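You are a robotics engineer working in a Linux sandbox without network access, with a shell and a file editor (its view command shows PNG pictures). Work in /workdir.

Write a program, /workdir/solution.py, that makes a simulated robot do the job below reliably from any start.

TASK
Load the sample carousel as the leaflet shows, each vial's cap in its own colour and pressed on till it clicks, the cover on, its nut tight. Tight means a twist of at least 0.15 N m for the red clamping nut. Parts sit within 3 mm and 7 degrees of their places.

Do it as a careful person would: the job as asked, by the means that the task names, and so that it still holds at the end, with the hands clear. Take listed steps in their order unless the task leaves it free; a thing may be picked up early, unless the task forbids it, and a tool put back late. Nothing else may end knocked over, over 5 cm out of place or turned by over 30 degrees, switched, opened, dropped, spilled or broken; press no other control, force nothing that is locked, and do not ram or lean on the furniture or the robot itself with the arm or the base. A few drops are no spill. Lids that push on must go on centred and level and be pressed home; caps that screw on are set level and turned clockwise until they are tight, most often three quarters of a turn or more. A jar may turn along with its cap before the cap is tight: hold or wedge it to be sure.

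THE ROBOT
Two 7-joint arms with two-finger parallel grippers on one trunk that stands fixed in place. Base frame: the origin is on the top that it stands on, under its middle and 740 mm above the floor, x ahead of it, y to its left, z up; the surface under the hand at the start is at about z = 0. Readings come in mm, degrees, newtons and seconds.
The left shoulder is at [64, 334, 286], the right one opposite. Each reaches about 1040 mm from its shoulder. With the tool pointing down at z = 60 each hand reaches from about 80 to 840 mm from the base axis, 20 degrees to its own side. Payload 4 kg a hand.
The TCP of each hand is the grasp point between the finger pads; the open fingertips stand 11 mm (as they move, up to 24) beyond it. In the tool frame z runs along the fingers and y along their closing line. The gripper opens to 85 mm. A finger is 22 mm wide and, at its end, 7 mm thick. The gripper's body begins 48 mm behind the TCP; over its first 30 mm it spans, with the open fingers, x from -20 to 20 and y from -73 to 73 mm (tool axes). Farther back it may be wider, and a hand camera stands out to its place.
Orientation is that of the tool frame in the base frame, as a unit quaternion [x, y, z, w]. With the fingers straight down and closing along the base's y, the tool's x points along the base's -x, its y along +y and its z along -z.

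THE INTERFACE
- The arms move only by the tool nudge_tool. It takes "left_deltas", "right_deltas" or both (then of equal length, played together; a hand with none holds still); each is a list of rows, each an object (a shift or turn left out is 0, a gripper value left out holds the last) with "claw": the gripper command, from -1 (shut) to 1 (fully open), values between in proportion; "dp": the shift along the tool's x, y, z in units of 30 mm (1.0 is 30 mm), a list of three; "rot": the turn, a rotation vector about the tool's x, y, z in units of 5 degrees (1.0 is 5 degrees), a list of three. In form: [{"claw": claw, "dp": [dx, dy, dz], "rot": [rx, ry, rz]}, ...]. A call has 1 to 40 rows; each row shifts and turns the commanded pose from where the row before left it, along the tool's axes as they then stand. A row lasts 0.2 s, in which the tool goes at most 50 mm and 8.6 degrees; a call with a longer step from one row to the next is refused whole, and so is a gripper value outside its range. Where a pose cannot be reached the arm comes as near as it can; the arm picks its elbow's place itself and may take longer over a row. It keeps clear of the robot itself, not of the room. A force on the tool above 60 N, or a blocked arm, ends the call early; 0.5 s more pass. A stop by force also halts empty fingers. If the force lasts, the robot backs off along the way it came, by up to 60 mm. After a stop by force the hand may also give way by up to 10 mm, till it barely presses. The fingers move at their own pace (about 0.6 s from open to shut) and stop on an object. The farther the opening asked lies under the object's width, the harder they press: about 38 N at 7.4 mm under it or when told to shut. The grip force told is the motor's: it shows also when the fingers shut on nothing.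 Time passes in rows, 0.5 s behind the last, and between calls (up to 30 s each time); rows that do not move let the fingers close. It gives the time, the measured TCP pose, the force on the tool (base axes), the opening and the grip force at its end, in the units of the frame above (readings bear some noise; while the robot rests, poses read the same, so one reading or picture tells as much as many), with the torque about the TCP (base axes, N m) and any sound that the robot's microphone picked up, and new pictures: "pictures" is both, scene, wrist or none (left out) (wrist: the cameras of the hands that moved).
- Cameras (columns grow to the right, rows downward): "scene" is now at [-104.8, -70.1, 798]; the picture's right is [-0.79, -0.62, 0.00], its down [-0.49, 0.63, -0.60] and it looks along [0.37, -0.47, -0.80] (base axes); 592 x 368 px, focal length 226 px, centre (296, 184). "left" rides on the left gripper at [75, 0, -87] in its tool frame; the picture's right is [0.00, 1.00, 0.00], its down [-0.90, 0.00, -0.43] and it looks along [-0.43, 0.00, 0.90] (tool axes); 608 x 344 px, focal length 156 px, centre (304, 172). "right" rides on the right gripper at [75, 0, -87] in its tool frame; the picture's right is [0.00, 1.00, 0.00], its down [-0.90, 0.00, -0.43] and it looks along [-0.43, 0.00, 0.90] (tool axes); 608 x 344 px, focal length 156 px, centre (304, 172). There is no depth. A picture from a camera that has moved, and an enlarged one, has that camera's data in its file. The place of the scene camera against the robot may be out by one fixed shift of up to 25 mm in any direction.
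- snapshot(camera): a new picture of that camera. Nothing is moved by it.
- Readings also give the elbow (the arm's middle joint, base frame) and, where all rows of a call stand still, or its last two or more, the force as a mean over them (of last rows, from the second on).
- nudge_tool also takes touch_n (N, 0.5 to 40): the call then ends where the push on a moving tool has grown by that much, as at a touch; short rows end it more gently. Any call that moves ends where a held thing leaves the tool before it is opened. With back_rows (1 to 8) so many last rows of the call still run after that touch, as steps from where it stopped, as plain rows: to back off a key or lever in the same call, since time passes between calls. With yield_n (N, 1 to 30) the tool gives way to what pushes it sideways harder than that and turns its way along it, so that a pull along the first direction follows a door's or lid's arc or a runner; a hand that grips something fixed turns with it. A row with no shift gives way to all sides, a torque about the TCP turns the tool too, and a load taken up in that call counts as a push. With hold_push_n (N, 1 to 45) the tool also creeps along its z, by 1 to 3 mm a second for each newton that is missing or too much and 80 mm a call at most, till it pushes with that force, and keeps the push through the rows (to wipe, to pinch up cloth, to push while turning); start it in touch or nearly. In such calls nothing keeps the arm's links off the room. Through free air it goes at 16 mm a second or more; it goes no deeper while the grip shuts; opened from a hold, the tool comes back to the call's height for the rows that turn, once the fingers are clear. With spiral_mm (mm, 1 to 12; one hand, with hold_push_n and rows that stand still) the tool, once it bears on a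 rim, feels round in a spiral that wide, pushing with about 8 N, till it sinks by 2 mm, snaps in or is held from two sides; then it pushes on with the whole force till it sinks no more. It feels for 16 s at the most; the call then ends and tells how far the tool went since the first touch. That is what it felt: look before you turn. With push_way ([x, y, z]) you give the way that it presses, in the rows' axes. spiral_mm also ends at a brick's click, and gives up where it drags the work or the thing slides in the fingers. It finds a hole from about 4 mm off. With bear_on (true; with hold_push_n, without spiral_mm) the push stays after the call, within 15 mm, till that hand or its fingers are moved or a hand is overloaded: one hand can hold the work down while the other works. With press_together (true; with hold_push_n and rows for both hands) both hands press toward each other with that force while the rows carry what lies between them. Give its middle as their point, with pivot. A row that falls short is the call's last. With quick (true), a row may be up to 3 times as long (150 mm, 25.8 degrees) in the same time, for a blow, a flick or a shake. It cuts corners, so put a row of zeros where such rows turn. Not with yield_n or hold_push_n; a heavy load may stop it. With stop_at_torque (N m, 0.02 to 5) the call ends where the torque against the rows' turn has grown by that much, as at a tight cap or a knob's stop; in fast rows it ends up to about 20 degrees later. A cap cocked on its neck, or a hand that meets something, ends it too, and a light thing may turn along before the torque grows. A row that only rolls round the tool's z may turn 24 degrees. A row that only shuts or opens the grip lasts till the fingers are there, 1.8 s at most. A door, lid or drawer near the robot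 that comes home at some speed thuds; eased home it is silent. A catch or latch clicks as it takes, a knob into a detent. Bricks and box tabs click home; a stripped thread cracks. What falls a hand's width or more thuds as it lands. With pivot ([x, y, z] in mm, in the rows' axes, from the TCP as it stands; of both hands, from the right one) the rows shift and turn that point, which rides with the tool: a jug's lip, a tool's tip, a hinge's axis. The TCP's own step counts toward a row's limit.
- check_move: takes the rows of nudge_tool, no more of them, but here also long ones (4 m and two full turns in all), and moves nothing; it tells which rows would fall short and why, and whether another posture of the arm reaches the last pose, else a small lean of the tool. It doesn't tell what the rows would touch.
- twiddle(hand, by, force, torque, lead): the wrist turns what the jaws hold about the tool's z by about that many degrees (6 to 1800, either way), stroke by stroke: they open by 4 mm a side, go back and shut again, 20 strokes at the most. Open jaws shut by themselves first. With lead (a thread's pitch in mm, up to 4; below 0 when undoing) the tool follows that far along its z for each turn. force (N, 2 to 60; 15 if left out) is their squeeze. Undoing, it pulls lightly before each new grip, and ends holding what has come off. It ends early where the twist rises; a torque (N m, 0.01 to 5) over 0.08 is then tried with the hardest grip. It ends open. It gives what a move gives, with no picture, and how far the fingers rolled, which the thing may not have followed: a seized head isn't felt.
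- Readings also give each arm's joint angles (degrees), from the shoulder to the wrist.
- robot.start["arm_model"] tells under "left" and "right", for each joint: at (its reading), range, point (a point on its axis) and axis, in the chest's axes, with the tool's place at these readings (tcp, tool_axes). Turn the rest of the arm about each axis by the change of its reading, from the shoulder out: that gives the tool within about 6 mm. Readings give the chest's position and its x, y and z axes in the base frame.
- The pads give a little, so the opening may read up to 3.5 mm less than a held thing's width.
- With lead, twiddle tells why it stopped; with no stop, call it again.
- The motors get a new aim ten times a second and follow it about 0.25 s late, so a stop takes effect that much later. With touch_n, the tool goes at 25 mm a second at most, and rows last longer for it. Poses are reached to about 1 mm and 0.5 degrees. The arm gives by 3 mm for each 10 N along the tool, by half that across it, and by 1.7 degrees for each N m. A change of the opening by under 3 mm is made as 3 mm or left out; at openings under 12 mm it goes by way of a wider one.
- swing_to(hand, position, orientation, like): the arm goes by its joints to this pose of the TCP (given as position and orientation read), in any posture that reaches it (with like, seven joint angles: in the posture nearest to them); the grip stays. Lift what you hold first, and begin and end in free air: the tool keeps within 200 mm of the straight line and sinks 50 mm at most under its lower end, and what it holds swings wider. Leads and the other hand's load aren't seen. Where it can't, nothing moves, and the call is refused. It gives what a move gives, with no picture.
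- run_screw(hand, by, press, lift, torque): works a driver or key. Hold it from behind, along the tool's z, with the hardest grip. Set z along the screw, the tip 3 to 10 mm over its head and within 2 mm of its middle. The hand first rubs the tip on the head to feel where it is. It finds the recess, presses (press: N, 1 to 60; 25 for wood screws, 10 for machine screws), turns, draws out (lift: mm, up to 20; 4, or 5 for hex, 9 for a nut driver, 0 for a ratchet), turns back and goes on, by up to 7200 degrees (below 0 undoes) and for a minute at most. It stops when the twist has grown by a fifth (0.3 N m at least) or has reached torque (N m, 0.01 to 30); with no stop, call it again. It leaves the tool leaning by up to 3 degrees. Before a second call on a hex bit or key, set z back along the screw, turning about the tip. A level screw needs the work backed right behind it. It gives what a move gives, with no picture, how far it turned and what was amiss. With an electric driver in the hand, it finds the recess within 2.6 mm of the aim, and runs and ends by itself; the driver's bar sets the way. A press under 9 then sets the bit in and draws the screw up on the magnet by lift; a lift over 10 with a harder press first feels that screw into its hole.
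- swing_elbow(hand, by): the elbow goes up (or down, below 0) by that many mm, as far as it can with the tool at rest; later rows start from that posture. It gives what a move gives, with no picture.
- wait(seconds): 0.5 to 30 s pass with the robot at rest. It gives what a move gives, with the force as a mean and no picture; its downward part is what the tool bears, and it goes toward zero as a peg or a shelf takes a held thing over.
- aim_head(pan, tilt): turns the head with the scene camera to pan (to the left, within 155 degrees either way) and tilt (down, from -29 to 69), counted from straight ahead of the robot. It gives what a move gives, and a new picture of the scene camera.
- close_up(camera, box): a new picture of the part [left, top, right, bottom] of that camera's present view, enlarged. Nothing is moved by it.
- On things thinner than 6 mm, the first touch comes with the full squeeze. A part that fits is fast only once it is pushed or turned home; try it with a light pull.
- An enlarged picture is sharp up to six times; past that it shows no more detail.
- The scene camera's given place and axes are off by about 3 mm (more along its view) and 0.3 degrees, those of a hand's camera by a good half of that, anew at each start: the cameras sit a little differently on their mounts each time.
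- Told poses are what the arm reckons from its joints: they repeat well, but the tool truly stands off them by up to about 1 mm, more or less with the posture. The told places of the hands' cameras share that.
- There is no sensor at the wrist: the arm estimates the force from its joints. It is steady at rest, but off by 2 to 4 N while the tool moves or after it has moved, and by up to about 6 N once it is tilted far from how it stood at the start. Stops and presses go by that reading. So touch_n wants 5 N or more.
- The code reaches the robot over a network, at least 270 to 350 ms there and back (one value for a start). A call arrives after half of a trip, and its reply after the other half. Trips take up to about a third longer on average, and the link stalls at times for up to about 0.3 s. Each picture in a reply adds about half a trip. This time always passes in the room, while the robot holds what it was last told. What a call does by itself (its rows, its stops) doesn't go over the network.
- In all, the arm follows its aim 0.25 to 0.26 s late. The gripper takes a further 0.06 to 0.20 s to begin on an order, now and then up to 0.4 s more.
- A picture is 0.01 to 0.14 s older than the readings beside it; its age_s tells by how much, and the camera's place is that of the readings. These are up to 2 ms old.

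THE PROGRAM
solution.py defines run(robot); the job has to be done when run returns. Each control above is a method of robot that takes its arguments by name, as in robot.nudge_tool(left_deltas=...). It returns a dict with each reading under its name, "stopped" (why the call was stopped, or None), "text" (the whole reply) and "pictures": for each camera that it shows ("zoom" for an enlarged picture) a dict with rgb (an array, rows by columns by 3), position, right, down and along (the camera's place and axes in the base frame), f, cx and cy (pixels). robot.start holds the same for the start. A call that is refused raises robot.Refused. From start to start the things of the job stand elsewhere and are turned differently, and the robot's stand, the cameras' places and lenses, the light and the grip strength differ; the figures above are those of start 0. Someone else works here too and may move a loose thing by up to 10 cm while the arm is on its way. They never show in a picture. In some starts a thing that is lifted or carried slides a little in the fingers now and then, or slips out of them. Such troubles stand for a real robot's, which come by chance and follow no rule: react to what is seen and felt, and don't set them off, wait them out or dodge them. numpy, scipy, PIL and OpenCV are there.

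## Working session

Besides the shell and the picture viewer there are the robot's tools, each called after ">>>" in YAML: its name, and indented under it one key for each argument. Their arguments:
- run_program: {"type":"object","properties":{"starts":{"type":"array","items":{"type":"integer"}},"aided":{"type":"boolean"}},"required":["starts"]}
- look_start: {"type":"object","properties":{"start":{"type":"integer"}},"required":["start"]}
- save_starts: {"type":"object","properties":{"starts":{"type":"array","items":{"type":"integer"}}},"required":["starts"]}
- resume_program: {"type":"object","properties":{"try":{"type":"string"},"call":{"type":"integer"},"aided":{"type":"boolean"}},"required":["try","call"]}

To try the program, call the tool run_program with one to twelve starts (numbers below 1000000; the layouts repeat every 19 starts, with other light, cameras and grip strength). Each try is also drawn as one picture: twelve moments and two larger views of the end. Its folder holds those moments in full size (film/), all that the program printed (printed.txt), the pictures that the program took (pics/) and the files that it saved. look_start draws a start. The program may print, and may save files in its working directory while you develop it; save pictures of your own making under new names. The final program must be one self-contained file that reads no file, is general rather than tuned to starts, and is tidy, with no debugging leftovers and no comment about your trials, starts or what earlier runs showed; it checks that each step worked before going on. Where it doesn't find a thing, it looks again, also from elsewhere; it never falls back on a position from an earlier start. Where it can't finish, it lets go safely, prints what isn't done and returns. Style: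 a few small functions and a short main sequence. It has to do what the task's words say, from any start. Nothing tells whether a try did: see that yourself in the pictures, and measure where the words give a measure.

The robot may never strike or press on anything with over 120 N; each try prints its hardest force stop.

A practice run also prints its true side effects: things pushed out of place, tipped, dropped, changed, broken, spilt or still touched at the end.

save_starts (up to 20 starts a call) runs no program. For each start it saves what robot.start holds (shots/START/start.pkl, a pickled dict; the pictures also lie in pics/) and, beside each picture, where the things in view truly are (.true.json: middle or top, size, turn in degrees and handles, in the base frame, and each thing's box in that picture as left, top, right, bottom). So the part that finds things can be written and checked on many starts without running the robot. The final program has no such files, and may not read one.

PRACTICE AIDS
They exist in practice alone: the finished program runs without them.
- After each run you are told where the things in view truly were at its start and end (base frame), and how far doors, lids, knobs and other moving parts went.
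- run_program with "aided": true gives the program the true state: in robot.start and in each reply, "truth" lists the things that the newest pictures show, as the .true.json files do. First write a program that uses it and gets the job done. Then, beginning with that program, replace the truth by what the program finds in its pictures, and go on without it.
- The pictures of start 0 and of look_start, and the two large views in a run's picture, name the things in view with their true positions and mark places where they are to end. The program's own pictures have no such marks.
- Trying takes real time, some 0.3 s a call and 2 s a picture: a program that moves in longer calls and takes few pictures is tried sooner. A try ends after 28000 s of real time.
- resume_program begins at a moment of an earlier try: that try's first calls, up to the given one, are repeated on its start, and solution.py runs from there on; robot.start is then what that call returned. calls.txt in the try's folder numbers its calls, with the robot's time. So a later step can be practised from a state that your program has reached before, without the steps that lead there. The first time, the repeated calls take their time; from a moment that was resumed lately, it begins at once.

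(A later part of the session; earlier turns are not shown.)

```bash
mkdir -p /workdir/dev; cd /workdir; cat > dev/base.py <<'E'
import numpy as np, cv2, pickle
from scipy.spatial.transform import Rotation as Rot

def unit(v):
    v=np.asarray(v,float); return v/np.linalg.norm(v)

def down_frame(yaw, lean=0.0):
    """fingers down; yaw 0: tool x along -x. lean>0 tips the fingers toward -tool x (away from the camera)"""
    R=Rot.from_euler('z',yaw,degrees=True).as_matrix()@np.diag([-1.,1,-1])
    return R@Rot.from_euler('y',-lean,degrees=True).as_matrix()

class Arm:
    def __init__(s,robot,side='right'):
        s.r=robot; s.side=side; s.last=robot.start
    @property
    def p(s): return np.array(s.last[s.side+'_position'],float)
    @property
    def R(s): return Rot.from_quat(s.last[s.side+'_orientation']).as_matrix()
    def rows(s,p,R,step=40,claw=None,turn=8):
        p0,R0=s.p,s.R
        rv=Rot.from_matrix(R0.T@R).as_rotvec()
        n=max(1,int(np.ceil(np.linalg.norm(p-p0)/step)),int(np.ceil(np.degrees(np.linalg.norm(rv))/turn)))
        out=[]
        for i in range(n):
            Ri=R0@Rot.from_rotvec(rv*i/n).as_matrix()
            row={'dp':(Ri.T@(p-p0)/n/30).tolist(),'rot':(np.degrees(rv)/n/5).tolist()}
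            if claw is not None: row['claw']=claw
            out.append(row)
        return out
    def go(s,p,R=None,step=40,claw=None,**kw):
        R=s.R if R is None else R
        rows=s.rows(np.array(p,float),R,step,claw)
        s.last=s.r.nudge_tool(**{s.side+'_deltas':rows},**kw)
        print('go',np.round(p,1),'->',s.p,'err %.1f deg'%np.degrees(Rot.from_matrix(s.R.T@R).magnitude()),s.last['stopped'],s.last[s.side+'_force'],s.last[s.side+'_joint angles'])
        return s.last
E
cat dev/base.py > solution.py; cat >> solution.py <<'E'
def run(robot):
    a=Arm(robot)
    def cu(box,cam='right'):
        r=robot.close_up(camera=cam,box=box); z=r['pictures']['zoom']; print(box,z['rgb'].shape,z['f'],z['cx'],z['cy']); return r
    a.go([430,-600,300],down_frame(45,20),pictures='wrist')
    print(a.last['text'])
    r=cu([152,86,456,258]); print(r['text'])
    cu([200,120,400,240])
    a.go([430,-600,250],down_frame(45,40),pictures='wrist')
    cu([152,86,456,258])
    a.go([380,-460,200],down_frame(45,25),pictures='wrist')
    cu([152,0,456,172])
    a.go([520,-600,200],down_frame(45,25),pictures='wrist')
    cu([152,0,456,172])
    a.go([680,-760,200],down_frame(45,25),pictures='wrist')
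    cu([152,0,456,172])
E
```

```text
(no output)
```

>>> run_program:
  starts: [0]
  aided: true

```text
start 0: the program ran to its end; ended at 16 s after 11 calls; force stops 0; side effects: none; picture: runs/003_start0/film.png
truly, at the start (base frame, mm): sample carousel middle [504.0, -626.0, 50.0], turned 150.0 degrees; white vial middle [377.0, -419.0, 30.0], turned -45.0 degrees; blue vial middle [351.0, -285.0, 24.0], turned 137.0 degrees; blue vial middle [408.0, -450.0, 30.0], turned -45.0 degrees; orange vial middle [346.0, -388.0, 30.0], turned -45.0 degrees; green vial middle [472.0, -449.0, 30.0], turned -45.0 degrees; orange vial middle [249.0, -393.0, 24.0], turned 33.0 degrees; orange vial middle [441.0, -418.0, 30.0], turned -45.0 degrees; carousel cover middle [700.0, -765.0, 23.0], turned 123.0 degrees; white snap cap middle [374.0, -484.0, 12.0], turned 135.0 degrees; blue snap cap middle [259.0, -481.0, 6.0], turned -140.0 degrees; blue snap cap middle [327.0, -346.0, 6.0], turned -160.0 degrees; orange snap cap middle [312.0, -540.0, 6.0], turned 5.0 degrees; green snap cap middle [372.0, -553.0, 12.0], turned 90.0 degrees; orange snap cap middle [300.0, -443.0, 12.0], turned -23.0 degrees; orange snap cap middle [405.0, -515.0, 12.0], turned 135.0 degrees
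truly, at the end (base frame, mm): sample carousel middle [504.0, -626.0, 50.0], turned 150.0 degrees; white vial middle [377.0, -419.0, 30.0], turned -45.0 degrees; blue vial middle [351.0, -285.0, 24.0], turned 137.0 degrees; blue vial middle [408.0, -450.0, 30.0], turned -45.0 degrees; orange vial middle [346.0, -388.0, 30.0], turned -45.0 degrees; green vial middle [472.0, -449.0, 30.0], turned -45.0 degrees; orange vial middle [249.0, -393.0, 24.0], turned 33.0 degrees; orange vial middle [441.0, -418.0, 30.0], turned -45.0 degrees; carousel cover middle [700.0, -765.0, 23.0], turned 123.0 degrees; white snap cap middle [374.0, -484.0, 12.0], turned 135.0 degrees; blue snap cap middle [259.0, -481.0, 6.0], turned -140.0 degrees; blue snap cap middle [327.0, -346.0, 6.0], turned -160.0 degrees; orange snap cap middle [312.0, -540.0, 6.0], turned 5.0 degrees; green snap cap middle [372.0, -553.0, 12.0], turned 90.0 degrees; orange snap cap middle [300.0, -443.0, 12.0], turned -23.0 degrees; orange snap cap middle [405.0, -515.0, 12.0], turned 135.0 degrees
go [ 430 -600  300] -> [ 430.  -599.7  299.8] err 0.1 deg None [1.2, 0.4, 0.3] [-43.0, 21.0, 9.5, 85.4, -23.8, 77.5, -77.1]
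time_s: 2.1
left_position: [376.1, -1.8, 255.1]
left_orientation: [0.0, 1.0, 0.0, 0.0]
left_force: [0.0, 0.0, 0.0]
left_ft_torque: [-0.01, 0.0, 0.0]
left_gripper_width: 85.2
left_finger_force: 0.3
left_joint angles: [48.6, 22.8, 3.4, 87.5, -1.4, 69.7, 135.0]
left_elbow: [172.1, 210.9, 674.1]
right_position: [430.0, -599.7, 299.8]
right_orientation: [-0.377, 0.91, 0.066, 0.16]
right_force: [1.2, 0.4, 0.3]
right_ft_torque: [-0.1, 0.19, 0.25]
right_gripper_width: 85.2
right_finger_force: 0.1
right_joint angles: [-43.0, 21.0, 9.5, 85.4, -23.8, 77.5, -77.1]
right_elbow: [168.0, -438.0, 678.1]
right joints allow a turn about the tool's z of: [110.0, -330.0]
chest position: [-0.2, -0.1, 285.9]
chest axes: [[1.0, 0.0, 0.0], [0.0, 1.0, 0.0], [0.0, 0.0, 1.0]]
head pan, tilt: [-51.8, 53.0]
[152, 86, 456, 258] (344, 608, 3) 311.6 304.0 172.0
2.00 times; it has an f, cx and cy of its own
[200, 120, 400, 240] (344, 608, 3) 446.6 315.5 149.1
go [ 430 -600  250] -> [ 430.1 -600.9  250.4] err 0.1 deg None [-0.1, 0.3, -1.0] [-57.1, 29.1, 5.9, 93.0, -42.1, 77.0, -55.6]
[152, 86, 456, 258] (344, 608, 3) 311.6 304.0 172.0
go [ 380 -460  200] -> [ 379.2 -459.6  200. ] err 0.3 deg None [0.3, -1.3, -0.5] [-40.3, 11.9, 5.2, 121.8, -34.2, 51.4, -66.8]
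[152, 0, 456, 172] (344, 608, 3) 311.6 304.0 344.0
go [ 520 -600  200] -> [ 520.3 -600.5  197.7] err 0.4 deg None [-0.7, -0.9, -0.7] [-41.1, 35.2, 6.0, 83.5, -31.3, 65.9, -74.7]
[152, 0, 456, 172] (344, 608, 3) 311.6 304.0 344.0
go [ 680 -760  200] -> [ 658.4 -738.1  200.1] err 0.5 deg None [0.6, -0.9, 0.3] [-44.5, 73.6, 20.3, 1.7, -45.8, 102.8, -96.3]
[152, 0, 456, 172] (344, 608, 3) 311.6 304.0 344.0
```

```bash
cd /workdir; ls runs/003_start0 runs/003_start0/pics runs/003_start0/film; cat runs/003_start0/calls.txt | cut -c1-200; cat > dev/mont.py <<'E'
import sys
from PIL import Image, ImageDraw
out=sys.argv[1]; cols=int(sys.argv[2]); fs=sys.argv[3:]
ims=[Image.open(f).convert('RGB') for f in fs]
w=max(i.width for i in ims); h=max(i.height for i in ims)
W=Image.new('RGB',(w*cols,h*((len(ims)+cols-1)//cols)))
for k,i in enumerate(ims):
    ImageDraw.Draw(i).text((3,3),'/'.join(fs[k].split('/')[-3::2]),fill=(255,255,0))
    W.paste(i,(w*(k%cols),h*(k//cols)))
W.save(out)
E
python3 dev/mont.py pics/m.png 3 $(ls runs/003_start0/pics/*.png | grep -v 000_)
```

```text
runs/003_start0:
calls.txt
film
film.png
pics
printed.txt
solution.py

runs/003_start0/film:
00_0s.png
01_0s.png
02_5s.png
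03_5s.png
04_5s.png
05_5s.png
06_11s.png
07_11s.png
08_11s.png
09_11s.png
10_16s.png
11_16s.png

runs/003_start0/pics:
000_left.json
000_left.png
000_right.json
000_right.png
000_scene.json
000_scene.png
001_right.json
001_right.png
002_zoom.json
002_zoom.png
003_zoom.json
003_zoom.png
004_right.json
004_right.png
005_zoom.json
005_zoom.png
007_right.json
007_right.png
008_zoom.json
008_zoom.png
009_right.json
009_right.png
010_zoom.json
010_zoom.png
012_right.json
012_right.png
013_zoom.json
013_zoom.png
1 2.1 s nudge_tool
2 2.8 s close_up
3 3.3 s close_up
4 4.9 s nudge_tool
5 5.4 s close_up
6 7.3 s nudge_tool
7 7.9 s close_up
8 10.0 s nudge_tool
9 10.6 s close_up
10 14.8 s nudge_tool
11 15.4 s close_up
```

View /workdir/pics/m.png

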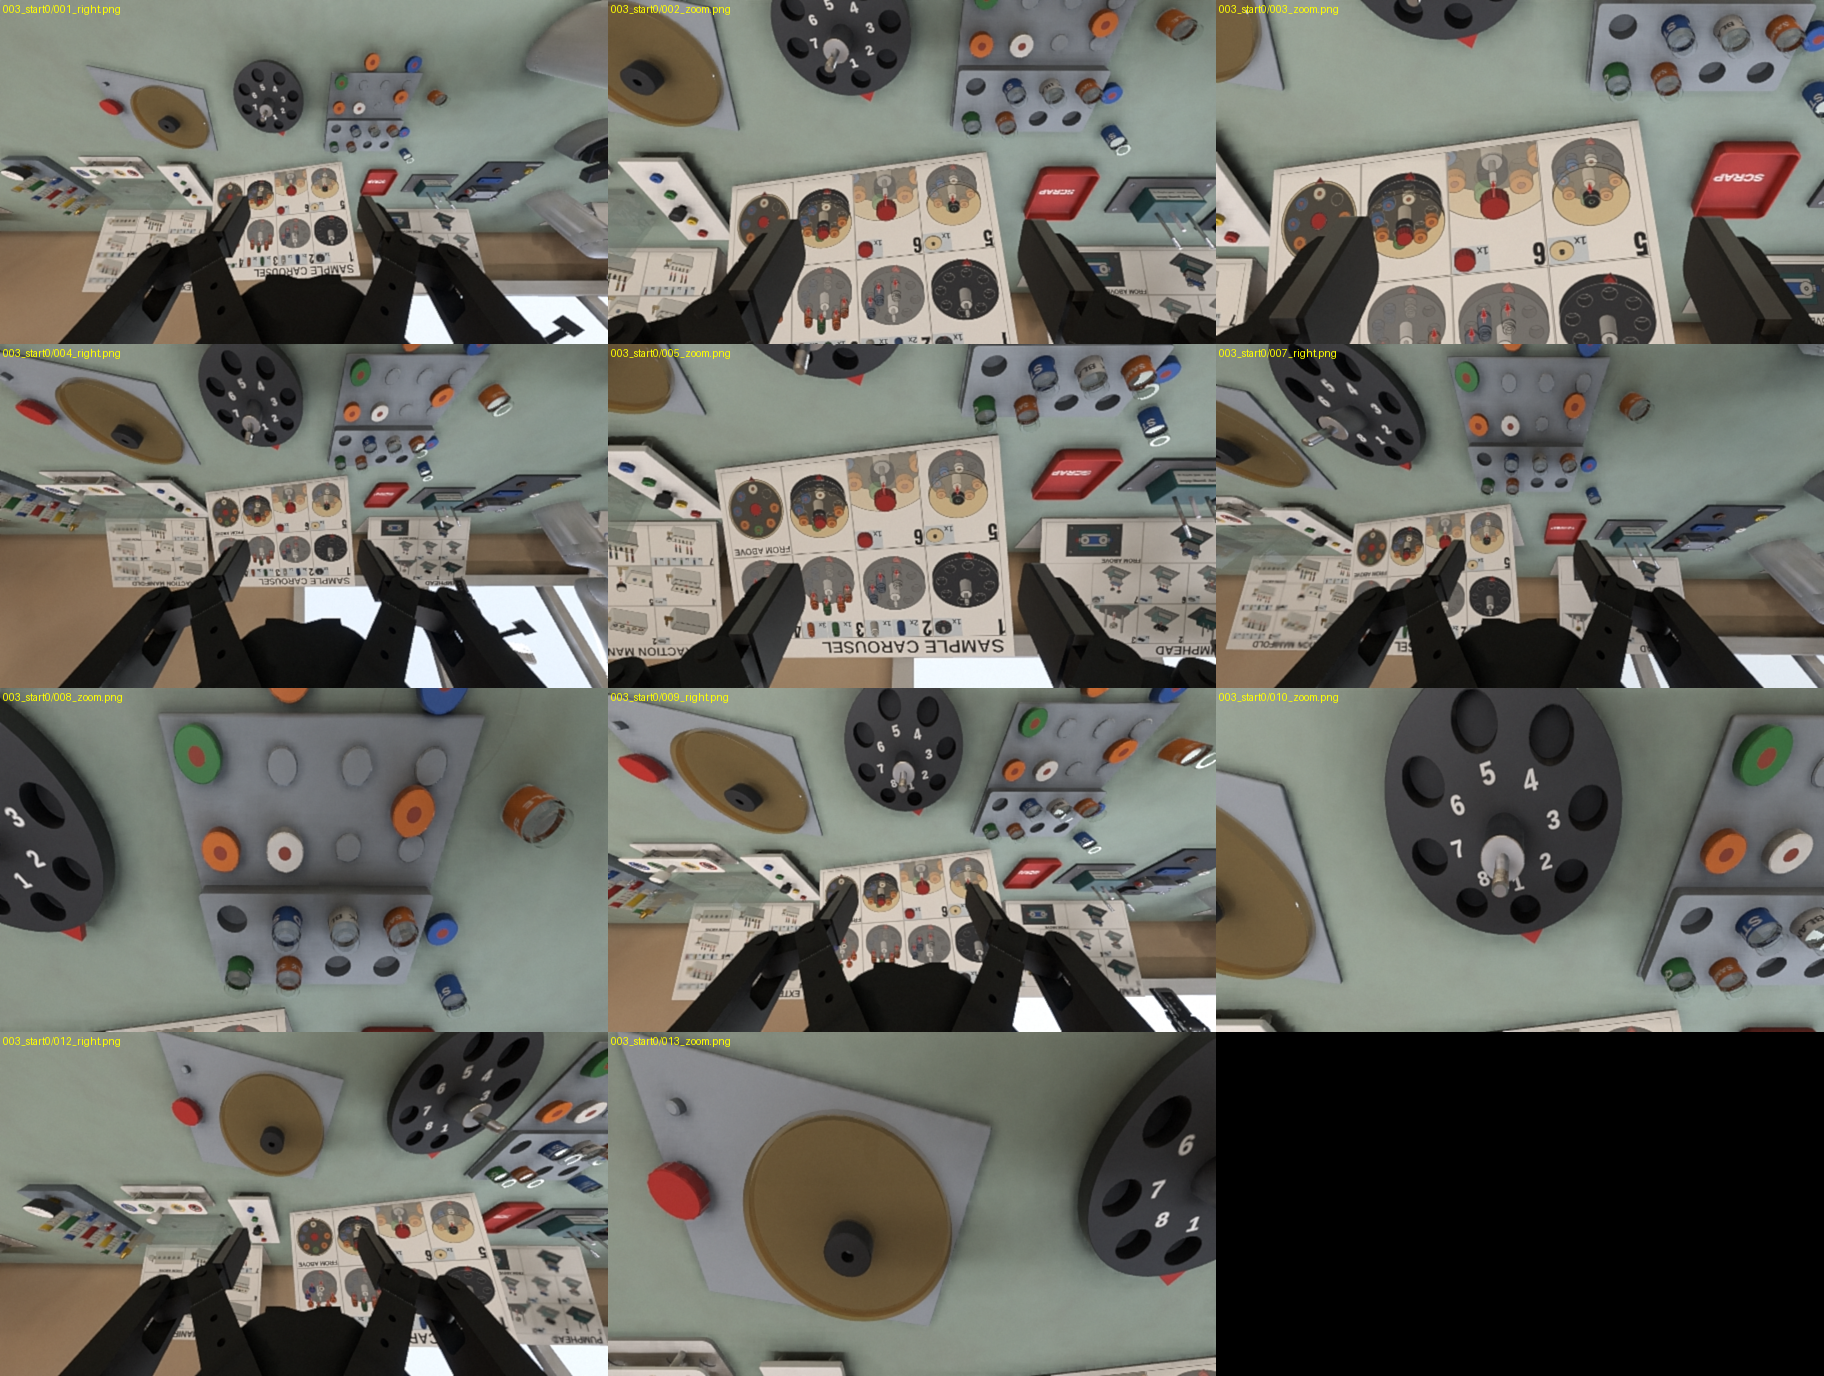

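View /workdir/runs/003_start0/film.png

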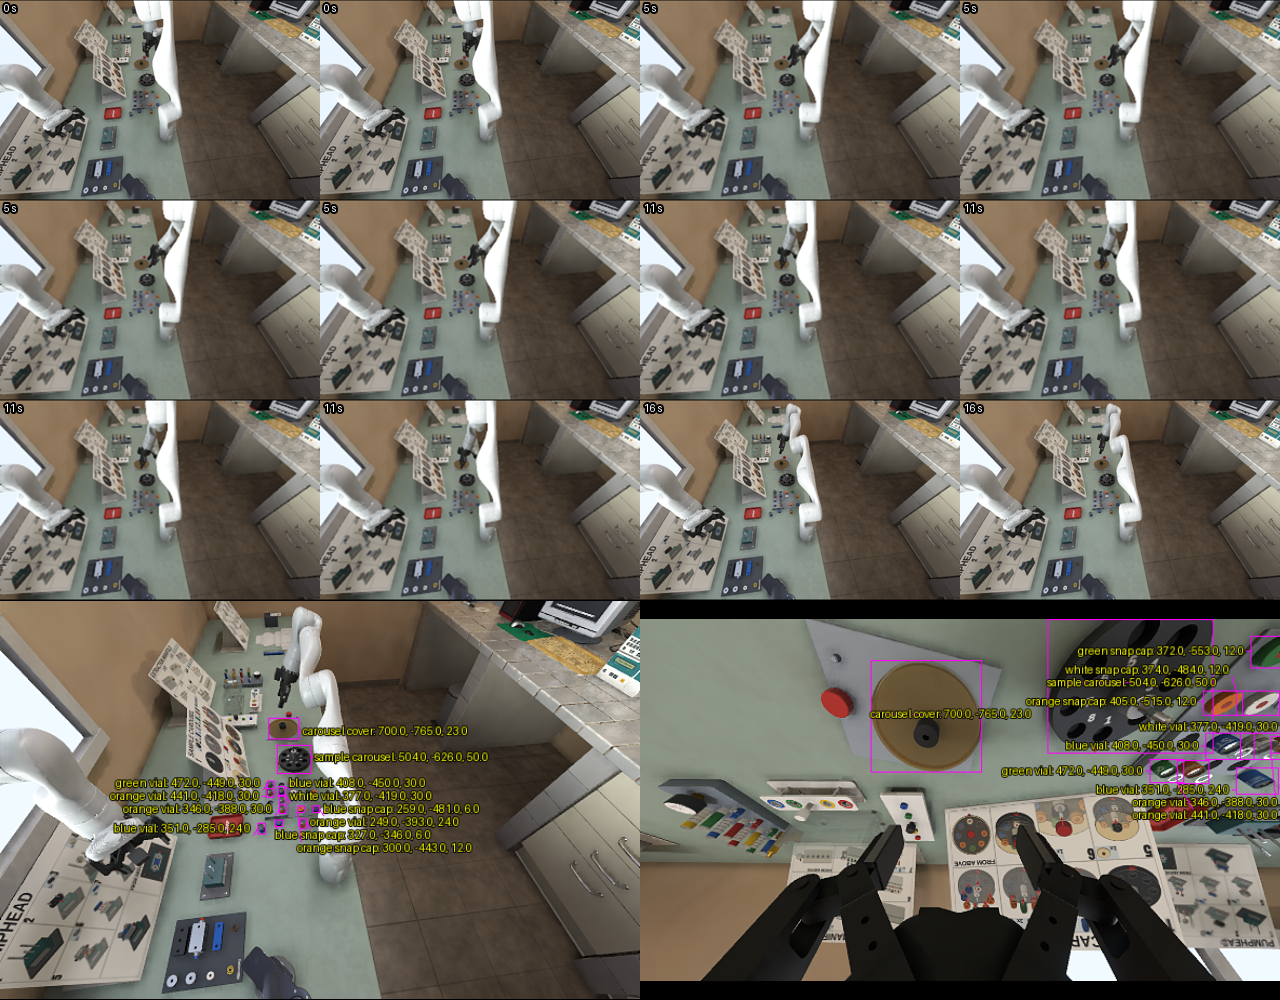

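```bash
cd /workdir; cat dev/base.py > solution.py; cat >> solution.py <<'E'
def run(robot):
    a=Arm(robot)
    def cu(box,cam='right'):
        r=robot.close_up(camera=cam,box=box); z=r['pictures']['zoom']; return r
    a.go([430,-600,300],down_frame(45,20))
    a.go([490,-610,260],down_frame(45,65),pictures='wrist')
    for b in ([310,120,430,188],[215,120,335,188],[310,60,430,128],[215,60,335,128],[190,40,450,190]):
        cu(b)
E
```

```text
(no output)
```

>>> run_program:
  starts: [0]

```text
start 0: the program ran to its end; ended at 7 s after 7 calls; force stops 0; side effects: none; picture: runs/004_start0/film.png
truly, at the start (base frame, mm): sample carousel middle [504.0, -626.0, 50.0], turned 150.0 degrees; white vial middle [377.0, -419.0, 30.0], turned -45.0 degrees; blue vial middle [351.0, -285.0, 24.0], turned 137.0 degrees; blue vial middle [408.0, -450.0, 30.0], turned -45.0 degrees; orange vial middle [346.0, -388.0, 30.0], turned -45.0 degrees; green vial middle [472.0, -449.0, 30.0], turned -45.0 degrees; orange vial middle [249.0, -393.0, 24.0], turned 33.0 degrees; orange vial middle [441.0, -418.0, 30.0], turned -45.0 degrees; carousel cover middle [700.0, -765.0, 23.0], turned 123.0 degrees; white snap cap middle [374.0, -484.0, 12.0], turned 135.0 degrees; blue snap cap middle [259.0, -481.0, 6.0], turned -140.0 degrees; blue snap cap middle [327.0, -346.0, 6.0], turned -160.0 degrees; orange snap cap middle [312.0, -540.0, 6.0], turned 5.0 degrees; green snap cap middle [372.0, -553.0, 12.0], turned 90.0 degrees; orange snap cap middle [300.0, -443.0, 12.0], turned -23.0 degrees; orange snap cap middle [405.0, -515.0, 12.0], turned 135.0 degrees
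truly, at the end (base frame, mm): sample carousel middle [504.0, -626.0, 50.0], turned 150.0 degrees; white vial middle [377.0, -419.0, 30.0], turned -45.0 degrees; blue vial middle [351.0, -285.0, 24.0], turned 137.0 degrees; blue vial middle [408.0, -450.0, 30.0], turned -45.0 degrees; orange vial middle [346.0, -388.0, 30.0], turned -45.0 degrees; green vial middle [472.0, -449.0, 30.0], turned -45.0 degrees; orange vial middle [249.0, -393.0, 24.0], turned 33.0 degrees; orange vial middle [441.0, -418.0, 30.0], turned -45.0 degrees; carousel cover middle [700.0, -765.0, 23.0], turned 123.0 degrees; white snap cap middle [374.0, -484.0, 12.0], turned 135.0 degrees; blue snap cap middle [259.0, -481.0, 6.0], turned -140.0 degrees; blue snap cap middle [327.0, -346.0, 6.0], turned -160.0 degrees; orange snap cap middle [312.0, -540.0, 6.0], turned 5.0 degrees; green snap cap middle [372.0, -553.0, 12.0], turned 90.0 degrees; orange snap cap middle [300.0, -443.0, 12.0], turned -23.0 degrees; orange snap cap middle [405.0, -515.0, 12.0], turned 135.0 degrees
go [ 430 -600  300] -> [ 430.  -599.7  299.8] err 0.1 deg None [1.2, 0.4, 0.3] [-43.0, 21.0, 9.5, 85.4, -23.8, 77.5, -77.1]
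go [ 490 -610  260] -> [ 490.  -610.6  260.5] err 0.2 deg None [1.2, -1.2, -0.6] [-64.9, 43.5, -1.1, 85.9, -58.2, 87.3, -47.3]
```

```bash
cd /workdir; python3 - <<'E'
from PIL import Image
import glob
fs=sorted(f for f in glob.glob('runs/004_start0/pics/*.png') if '000_' not in f)
W=Image.new('RGB',(608*2,344*3))
for k,f in enumerate(fs): W.paste(Image.open(f).rotate(180),(608*(k%2),344*(k//2)))
W.save('pics/m.png')
E
```

```text
(no output)
```

View /workdir/pics/m.png

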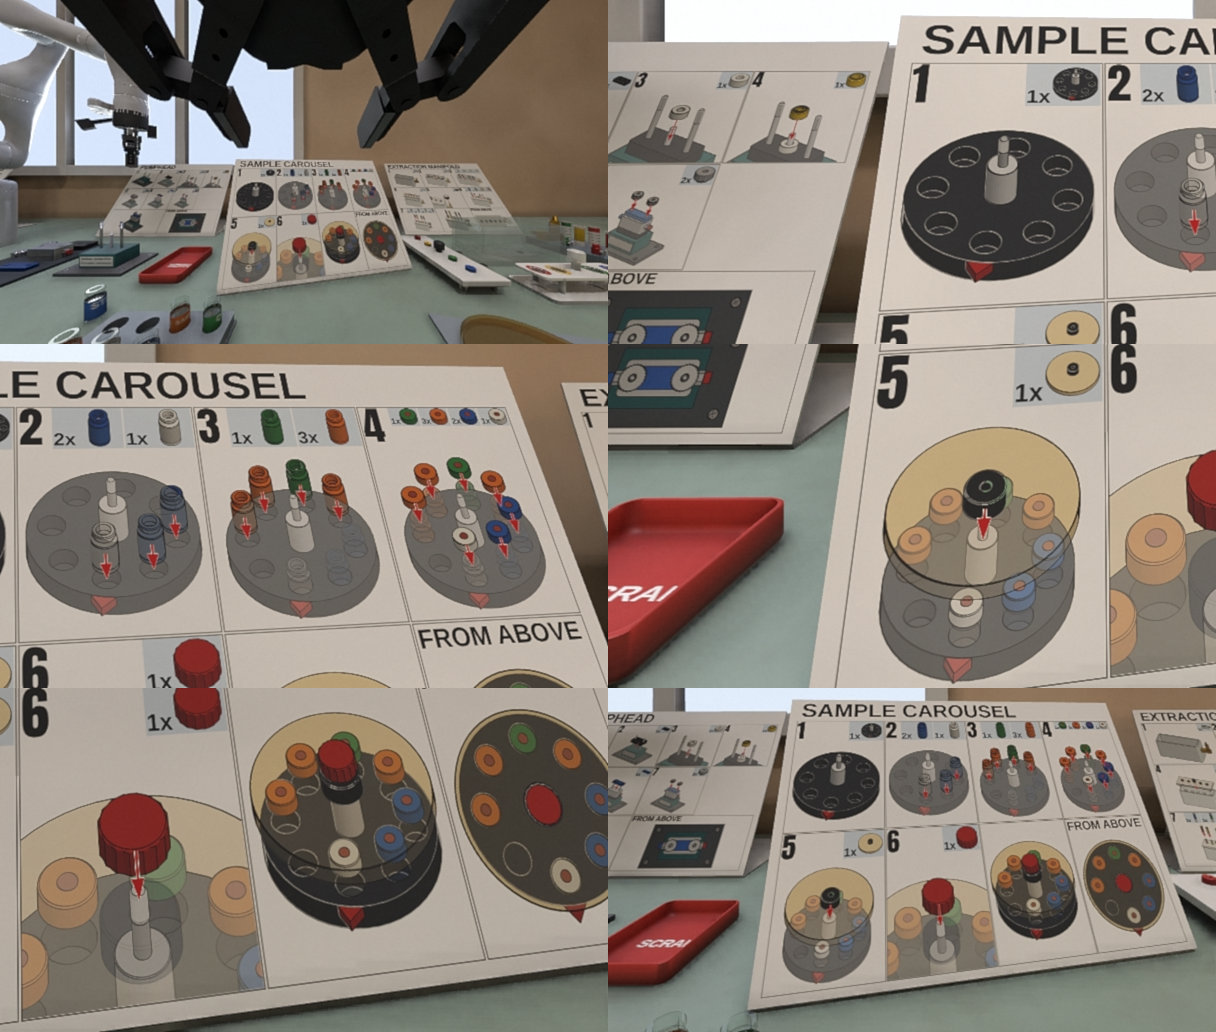

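```bash
cd /workdir; cat >> dev/base.py <<'E'

def project(pic,P):
    d=np.asarray(P,float)-pic['position']
    w=d@np.asarray(pic['along'])
    return np.stack([pic['cx']+pic['f']*(d@np.asarray(pic['right']))/w, pic['cy']+pic['f']*(d@np.asarray(pic['down']))/w],-1)

def hand_cam(p,R):
    return dict(position=p+R@[75,0,-87.4],right=R@[0,1,0],down=R@[-.9026,0,-.4305],along=R@[-.4305,0,.9026],f=155.8,cx=304,cy=172)

def zoom(a,P,k,cam=None):
    u,v=project(hand_cam(a.p,a.R),P)
    w,h=608/k,344/k
    l=int(np.clip(u-w/2,0,608-w)); t=int(np.clip(v-h/2,0,344-h))
    return a.r.close_up(camera=a.side,box=[l,t,int(l+w),int(t+h)])
E
cat dev/base.py > solution.py; cat >> solution.py <<'E'
def run(robot):
    a=Arm(robot)
    T={}
    for t in robot.start['truth']: T.setdefault(t['name'],[]).append(np.array(t['centre']))
    a.go([430,-600,300],down_frame(45,0))
    a.go([490,-610,260],down_frame(45,65))
    zoom(a,[680,-410,90],2.2)
    def over(c,yaw,lean,P,k):
        R=down_frame(yaw,lean); a.go(np.array(c)-R@[75,0,-87.4],R); return zoom(a,P,k)
    over([380,-450,380],45,-10,[350,-430,0],2)
    a.r.snapshot(camera='right')
    over([350,-520,300],45,0,[350,-450,0],2)
    over([370,-370,300],0,0,[360,-380,0],2)
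    over([490,-600,260],0,0,[510,-610,20],3)
    over([590,-690,260],-45,10,[700,-780,10],3)
    print(robot.check_move(right_deltas=[{'dp':[-5,0,0]},{'dp':[-5,0,0]},{'dp':[0,0,3]}]))
E
```

```text
(no output)
```

>>> run_program:
  starts: [0,1,2,3,4,5,6,7,8,9]
  aided: true

```text
start 0: the program ran to its end; ended at 20 s after 15 calls; force stops 0; side effects: none; picture: runs/005_start0/film.png
truly, at the start (base frame, mm): sample carousel middle [504.0, -626.0, 50.0], turned 150.0 degrees; white vial middle [377.0, -419.0, 30.0], turned -45.0 degrees; blue vial middle [351.0, -285.0, 24.0], turned 137.0 degrees; blue vial middle [408.0, -450.0, 30.0], turned -45.0 degrees; orange vial middle [346.0, -388.0, 30.0], turned -45.0 degrees; green vial middle [472.0, -449.0, 30.0], turned -45.0 degrees; orange vial middle [249.0, -393.0, 24.0], turned 33.0 degrees; orange vial middle [441.0, -418.0, 30.0], turned -45.0 degrees; carousel cover middle [700.0, -765.0, 23.0], turned 123.0 degrees; white snap cap middle [374.0, -484.0, 12.0], turned 135.0 degrees; blue snap cap middle [259.0, -481.0, 6.0], turned -140.0 degrees; blue snap cap middle [327.0, -346.0, 6.0], turned -160.0 degrees; orange snap cap middle [312.0, -540.0, 6.0], turned 5.0 degrees; green snap cap middle [372.0, -553.0, 12.0], turned 90.0 degrees; orange snap cap middle [300.0, -443.0, 12.0], turned -23.0 degrees; orange snap cap middle [405.0, -515.0, 12.0], turned 135.0 degrees
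truly, at the end (base frame, mm): sample carousel middle [504.0, -626.0, 50.0], turned 150.0 degrees; white vial middle [377.0, -419.0, 30.0], turned -45.0 degrees; blue vial middle [351.0, -285.0, 24.0], turned 137.0 degrees; blue vial middle [408.0, -450.0, 30.0], turned -45.0 degrees; orange vial middle [346.0, -388.0, 30.0], turned -45.0 degrees; green vial middle [472.0, -449.0, 30.0], turned -45.0 degrees; orange vial middle [249.0, -393.0, 24.0], turned 33.0 degrees; orange vial middle [441.0, -418.0, 30.0], turned -45.0 degrees; carousel cover middle [700.0, -765.0, 23.0], turned 123.0 degrees; white snap cap middle [374.0, -484.0, 12.0], turned 135.0 degrees; blue snap cap middle [259.0, -481.0, 6.0], turned -140.0 degrees; blue snap cap middle [327.0, -346.0, 6.0], turned -160.0 degrees; orange snap cap middle [312.0, -540.0, 6.0], turned 5.0 degrees; green snap cap middle [372.0, -553.0, 12.0], turned 90.0 degrees; orange snap cap middle [300.0, -443.0, 12.0], turned -23.0 degrees; orange snap cap middle [405.0, -515.0, 12.0], turned 135.0 degrees
degrees; no clear posture reaches the last pose from here)', 'right hand would fall short': 'row 1, 2, 3 (row 1: joint 7 at its end (1 is at the shoulder); short by 138.0 mm and 0.0 degrees; no clear posture reaches the last pose from here)', 'truth': [{'name': 'sample carousel', 'centre': [504.0, -626.0, 50.0], 'size': [144.0, 156.0, 99.0], 'yaw': 150.0, 'tilt': 0, 'foot_top_z': [0.0, 99.0]}, {'name': 'white vial', 'centre': [377.0, -419.0, 30.0], 'size': [22.0, 22.0, 47.0], 'yaw': -45.0, 'tilt': 0, 'foot_top_z': [6.0, 53.0]}, {'name': 'blue vial', 'centre': [351.0, -285.0, 24.0], 'size': [22.0, 22.0, 47.0], 'yaw': 137.0, 'tilt': 0, 'foot_top_z': [0.0, 47.0]}, {'name': 'blue vial', 'centre': [408.0, -450.0, 30.0],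 'size': [22.0, 22.0, 47.0], 'yaw': -45.0, 'tilt': 0, 'foot_top_z': [6.0, 53.0]}, {'name': 'orange vial', 'centre': [346.0, -388.0, 30.0], 'size': [22.0, 22.0, 47.0], 'yaw': -45.0, 'tilt': 0, 'foot_top_z': [6.0, 53.0]}, {'name': 'green vial', 'centre': [472.0, -449.0, 30.0], 'size': [22.0, 22.0, 47.0], 'yaw': -45.0, 'tilt': 0, 'foot_top_z': [6.0, 53.0]}, {'name': 'orange vial', 'centre': [249.0, -393.0, 24.0], 'size': [22.0, 22.0, 47.0], 'yaw': 33.0, 'tilt': 0, 'foot_top_z': [0.0, 47.0]}, {'name': 'orange vial', 'centre': [441.0, -418.0, 30.0], 'size': [22.0, 22.0, 47.0], 'yaw': -45.0, 'tilt': 0, 'foot_top_z': [6.0, 53.0]}, {'name': 'carousel cover', 'centre': [700.0, -765.0, 23.0], 'size': [152.0, 152.0, 34.0], 'yaw': 123.0, 'tilt': 0, 'foot_top_z': [6.0, 40.0]}, {'name': 'white snap cap', 'centre': [374.0, -484.0, 12.0], 'size': [25.0, 25.0, 12.0], 'yaw': 135.0, 'tilt': 0, 'foot_top_z': [6.0, 18.0]}, {'name': 'blue snap cap', 'centre': [259.0, -481.0, 6.0], 'size': [25.0, 25.0, 12.0], 'yaw': -140.0, 'tilt': 0, 'foot_top_z': [0.0, 12.0]}, {'name': 'blue snap cap', 'centre': [327.0, -346.0, 6.0], 'size': [25.0, 25.0, 12.0], 'yaw': -160.0, 'tilt': 0, 'foot_top_z': [0.0, 12.0]}, {'name': 'orange snap cap', 'centre': [312.0, -540.0, 6.0], 'size': [25.0, 25.0, 12.0], 'yaw': 5.0, 'tilt': 0, 'foot_top_z': [0.0, 12.0]}, {'name': 'green snap cap', 'centre': [372.0, -553.0, 12.0], 'size': [25.0, 25.0, 12.0], 'yaw': 90.0, 'tilt': 0, 'foot_top_z': [6.0, 18.0]}, {'name': 'orange snap cap', 'centre': [300.0, -443.0, 12.0], 'size': [25.0, 25.0, 12.0], 'yaw': -23.0, 'tilt': 0, 'foot_top_z': [6.0, 18.0]}, {'name': 'orange snap cap', 'centre': [405.0, -515.0, 12.0], 'size': [25.0, 25.0, 12.0], 'yaw': 135.0, 'tilt': 0, 'foot_top_z': [6.0, 18.0]}], 'pictures': {}}

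start 1: the program ran to its end; ended at 20 s after 15 calls; force stops 0; side effects: none; picture: runs/005_start1/film.png
truly, at the start (base frame, mm): sample carousel middle [533.0, -562.0, 50.0], turned 131.0 degrees; white vial middle [377.0, -419.0, 30.0], turned -45.0 degrees; blue vial middle [292.0, -364.0, 24.0], turned 25.0 degrees; blue vial middle [366.0, -537.0, 30.0], turned -48.0 degrees; orange vial middle [346.0, -388.0, 30.0], turned -45.0 degrees; green vial middle [472.0, -449.0, 30.0], turned -45.0 degrees; orange vial middle [327.0, -314.0, 24.0], turned 19.0 degrees; orange vial middle [441.0, -418.0, 30.0], turned -45.0 degrees; carousel cover middle [678.0, -774.0, 23.0], turned 134.0 degrees; white snap cap middle [261.0, -413.0, 6.0], turned 38.0 degrees; blue snap cap middle [281.0, -453.0, 12.0], turned 135.0 degrees; blue snap cap middle [343.0, -453.0, 12.0], turned 135.0 degrees; orange snap cap middle [267.0, -494.0, 6.0], turned 132.0 degrees; green snap cap middle [312.0, -484.0, 12.0], turned 135.0 degrees; orange snap cap middle [312.0, -422.0, 12.0], turned 135.0 degrees; orange snap cap middle [401.0, -492.0, 12.0], turned 26.0 degrees
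truly, at the end (base frame, mm): sample carousel middle [533.0, -562.0, 50.0], turned 131.0 degrees; white vial middle [377.0, -419.0, 30.0], turned -45.0 degrees; blue vial middle [292.0, -364.0, 24.0], turned 25.0 degrees; blue vial middle [366.0, -537.0, 30.0], turned -48.0 degrees; orange vial middle [346.0, -388.0, 30.0], turned -45.0 degrees; green vial middle [472.0, -449.0, 30.0], turned -45.0 degrees; orange vial middle [327.0, -314.0, 24.0], turned 19.0 degrees; orange vial middle [441.0, -418.0, 30.0], turned -45.0 degrees; carousel cover middle [678.0, -774.0, 23.0], turned 134.0 degrees; white snap cap middle [261.0, -413.0, 6.0], turned 38.0 degrees; blue snap cap middle [281.0, -453.0, 12.0], turned 135.0 degrees; blue snap cap middle [343.0, -453.0, 12.0], turned 135.0 degrees; orange snap cap middle [267.0, -494.0, 6.0], turned 132.0 degrees; green snap cap middle [312.0, -484.0, 12.0], turned 135.0 degrees; orange snap cap middle [312.0, -422.0, 12.0], turned 135.0 degrees; orange snap cap middle [401.0, -492.0, 12.0], turned 26.0 degrees
 degrees; no clear posture reaches the last pose from here)', 'right hand would fall short': 'row 1, 2, 3 (row 1: joint 7 at its end (1 is at the shoulder); short by 136.0 mm and 0.0 degrees; no clear posture reaches the last pose from here)', 'truth': [{'name': 'sample carousel', 'centre': [533.0, -562.0, 50.0], 'size': [144.0, 156.0, 99.0], 'yaw': 131.0, 'tilt': 0, 'foot_top_z': [0.0, 99.0]}, {'name': 'white vial', 'centre': [377.0, -419.0, 30.0], 'size': [22.0, 22.0, 47.0], 'yaw': -45.0, 'tilt': 0, 'foot_top_z': [6.0, 53.0]}, {'name': 'blue vial', 'centre': [292.0, -364.0, 24.0], 'size': [22.0, 22.0, 47.0], 'yaw': 25.0, 'tilt': 0, 'foot_top_z': [0.0, 47.0]}, {'name': 'blue vial', 'centre': [366.0, -537.0, 30.0],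 'size': [22.0, 22.0, 47.0], 'yaw': -48.0, 'tilt': 0, 'foot_top_z': [6.0, 53.0]}, {'name': 'orange vial', 'centre': [346.0, -388.0, 30.0], 'size': [22.0, 22.0, 47.0], 'yaw': -45.0, 'tilt': 0, 'foot_top_z': [6.0, 53.0]}, {'name': 'green vial', 'centre': [472.0, -449.0, 30.0], 'size': [22.0, 22.0, 47.0], 'yaw': -45.0, 'tilt': 0, 'foot_top_z': [6.0, 53.0]}, {'name': 'orange vial', 'centre': [327.0, -314.0, 24.0], 'size': [22.0, 22.0, 47.0], 'yaw': 19.0, 'tilt': 0, 'foot_top_z': [0.0, 47.0]}, {'name': 'orange vial', 'centre': [441.0, -418.0, 30.0], 'size': [22.0, 22.0, 47.0], 'yaw': -45.0, 'tilt': 0, 'foot_top_z': [6.0, 53.0]}, {'name': 'carousel cover', 'centre': [678.0, -774.0, 23.0], 'size': [152.0, 152.0, 34.0], 'yaw': 134.0, 'tilt': 0, 'foot_top_z': [6.0, 40.0]}, {'name': 'white snap cap', 'centre': [261.0, -413.0, 6.0], 'size': [25.0, 25.0, 12.0], 'yaw': 38.0, 'tilt': 0, 'foot_top_z': [0.0, 12.0]}, {'name': 'blue snap cap', 'centre': [281.0, -453.0, 12.0], 'size': [25.0, 25.0, 12.0], 'yaw': 135.0, 'tilt': 0, 'foot_top_z': [6.0, 18.0]}, {'name': 'blue snap cap', 'centre': [343.0, -453.0, 12.0], 'size': [25.0, 25.0, 12.0], 'yaw': 135.0, 'tilt': 0, 'foot_top_z': [6.0, 18.0]}, {'name': 'orange snap cap', 'centre': [267.0, -494.0, 6.0], 'size': [25.0, 25.0, 12.0], 'yaw': 132.0, 'tilt': 0, 'foot_top_z': [0.0, 12.0]}, {'name': 'green snap cap', 'centre': [312.0, -484.0, 12.0], 'size': [25.0, 25.0, 12.0], 'yaw': 135.0, 'tilt': 0, 'foot_top_z': [6.0, 18.0]}, {'name': 'orange snap cap', 'centre': [312.0, -422.0, 12.0], 'size': [25.0, 25.0, 12.0], 'yaw': 135.0, 'tilt': 0, 'foot_top_z': [6.0, 18.0]}, {'name': 'orange snap cap', 'centre': [401.0, -492.0, 12.0], 'size': [25.0, 25.0, 12.0], 'yaw': 26.0, 'tilt': 0, 'foot_top_z': [6.0, 18.0]}], 'pictures': {}}

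start 2: the program ran to its end; ended at 22 s after 15 calls; force stops 0; side effects: none; picture: runs/005_start2/film.png
truly, at the start (base frame, mm): sample carousel middle [542.0, -581.0, 50.0], turned 66.0 degrees; white vial middle [377.0, -419.0, 30.0], turned -45.0 degrees; blue vial middle [378.0, -356.0, 30.0], turned -45.0 degrees; blue vial middle [408.0, -450.0, 30.0], turned -45.0 degrees; orange vial middle [255.0, -383.0, 24.0], turned 169.0 degrees; green vial middle [472.0, -449.0, 30.0], turned -45.0 degrees; orange vial middle [409.0, -387.0, 30.0], turned -45.0 degrees; orange vial middle [441.0, -418.0, 30.0], turned -45.0 degrees; carousel cover middle [663.0, -774.0, 23.0], turned 153.0 degrees; white snap cap middle [374.0, -484.0, 12.0], turned 135.0 degrees; blue snap cap middle [281.0, -453.0, 12.0], turned 135.0 degrees; blue snap cap middle [345.0, -299.0, 6.0], turned -41.0 degrees; orange snap cap middle [372.0, -552.0, 12.0], turned -67.0 degrees; green snap cap middle [312.0, -484.0, 12.0], turned 135.0 degrees; orange snap cap middle [306.0, -401.0, 12.0], turned -60.0 degrees; orange snap cap middle [342.0, -453.0, 12.0], turned 45.0 degrees
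truly, at the end (base frame, mm): sample carousel middle [542.0, -581.0, 50.0], turned 66.0 degrees; white vial middle [377.0, -419.0, 30.0], turned -45.0 degrees; blue vial middle [378.0, -356.0, 30.0], turned -45.0 degrees; blue vial middle [408.0, -450.0, 30.0], turned -45.0 degrees; orange vial middle [255.0, -383.0, 24.0], turned 169.0 degrees; green vial middle [472.0, -449.0, 30.0], turned -45.0 degrees; orange vial middle [409.0, -387.0, 30.0], turned -45.0 degrees; orange vial middle [441.0, -418.0, 30.0], turned -45.0 degrees; carousel cover middle [663.0, -774.0, 23.0], turned 153.0 degrees; white snap cap middle [374.0, -484.0, 12.0], turned 135.0 degrees; blue snap cap middle [281.0, -453.0, 12.0], turned 135.0 degrees; blue snap cap middle [345.0, -299.0, 6.0], turned -41.0 degrees; orange snap cap middle [372.0, -552.0, 12.0], turned -67.0 degrees; green snap cap middle [312.0, -484.0, 12.0], turned 135.0 degrees; orange snap cap middle [306.0, -401.0, 12.0], turned -60.0 degrees; orange snap cap middle [342.0, -453.0, 12.0], turned 45.0 degrees
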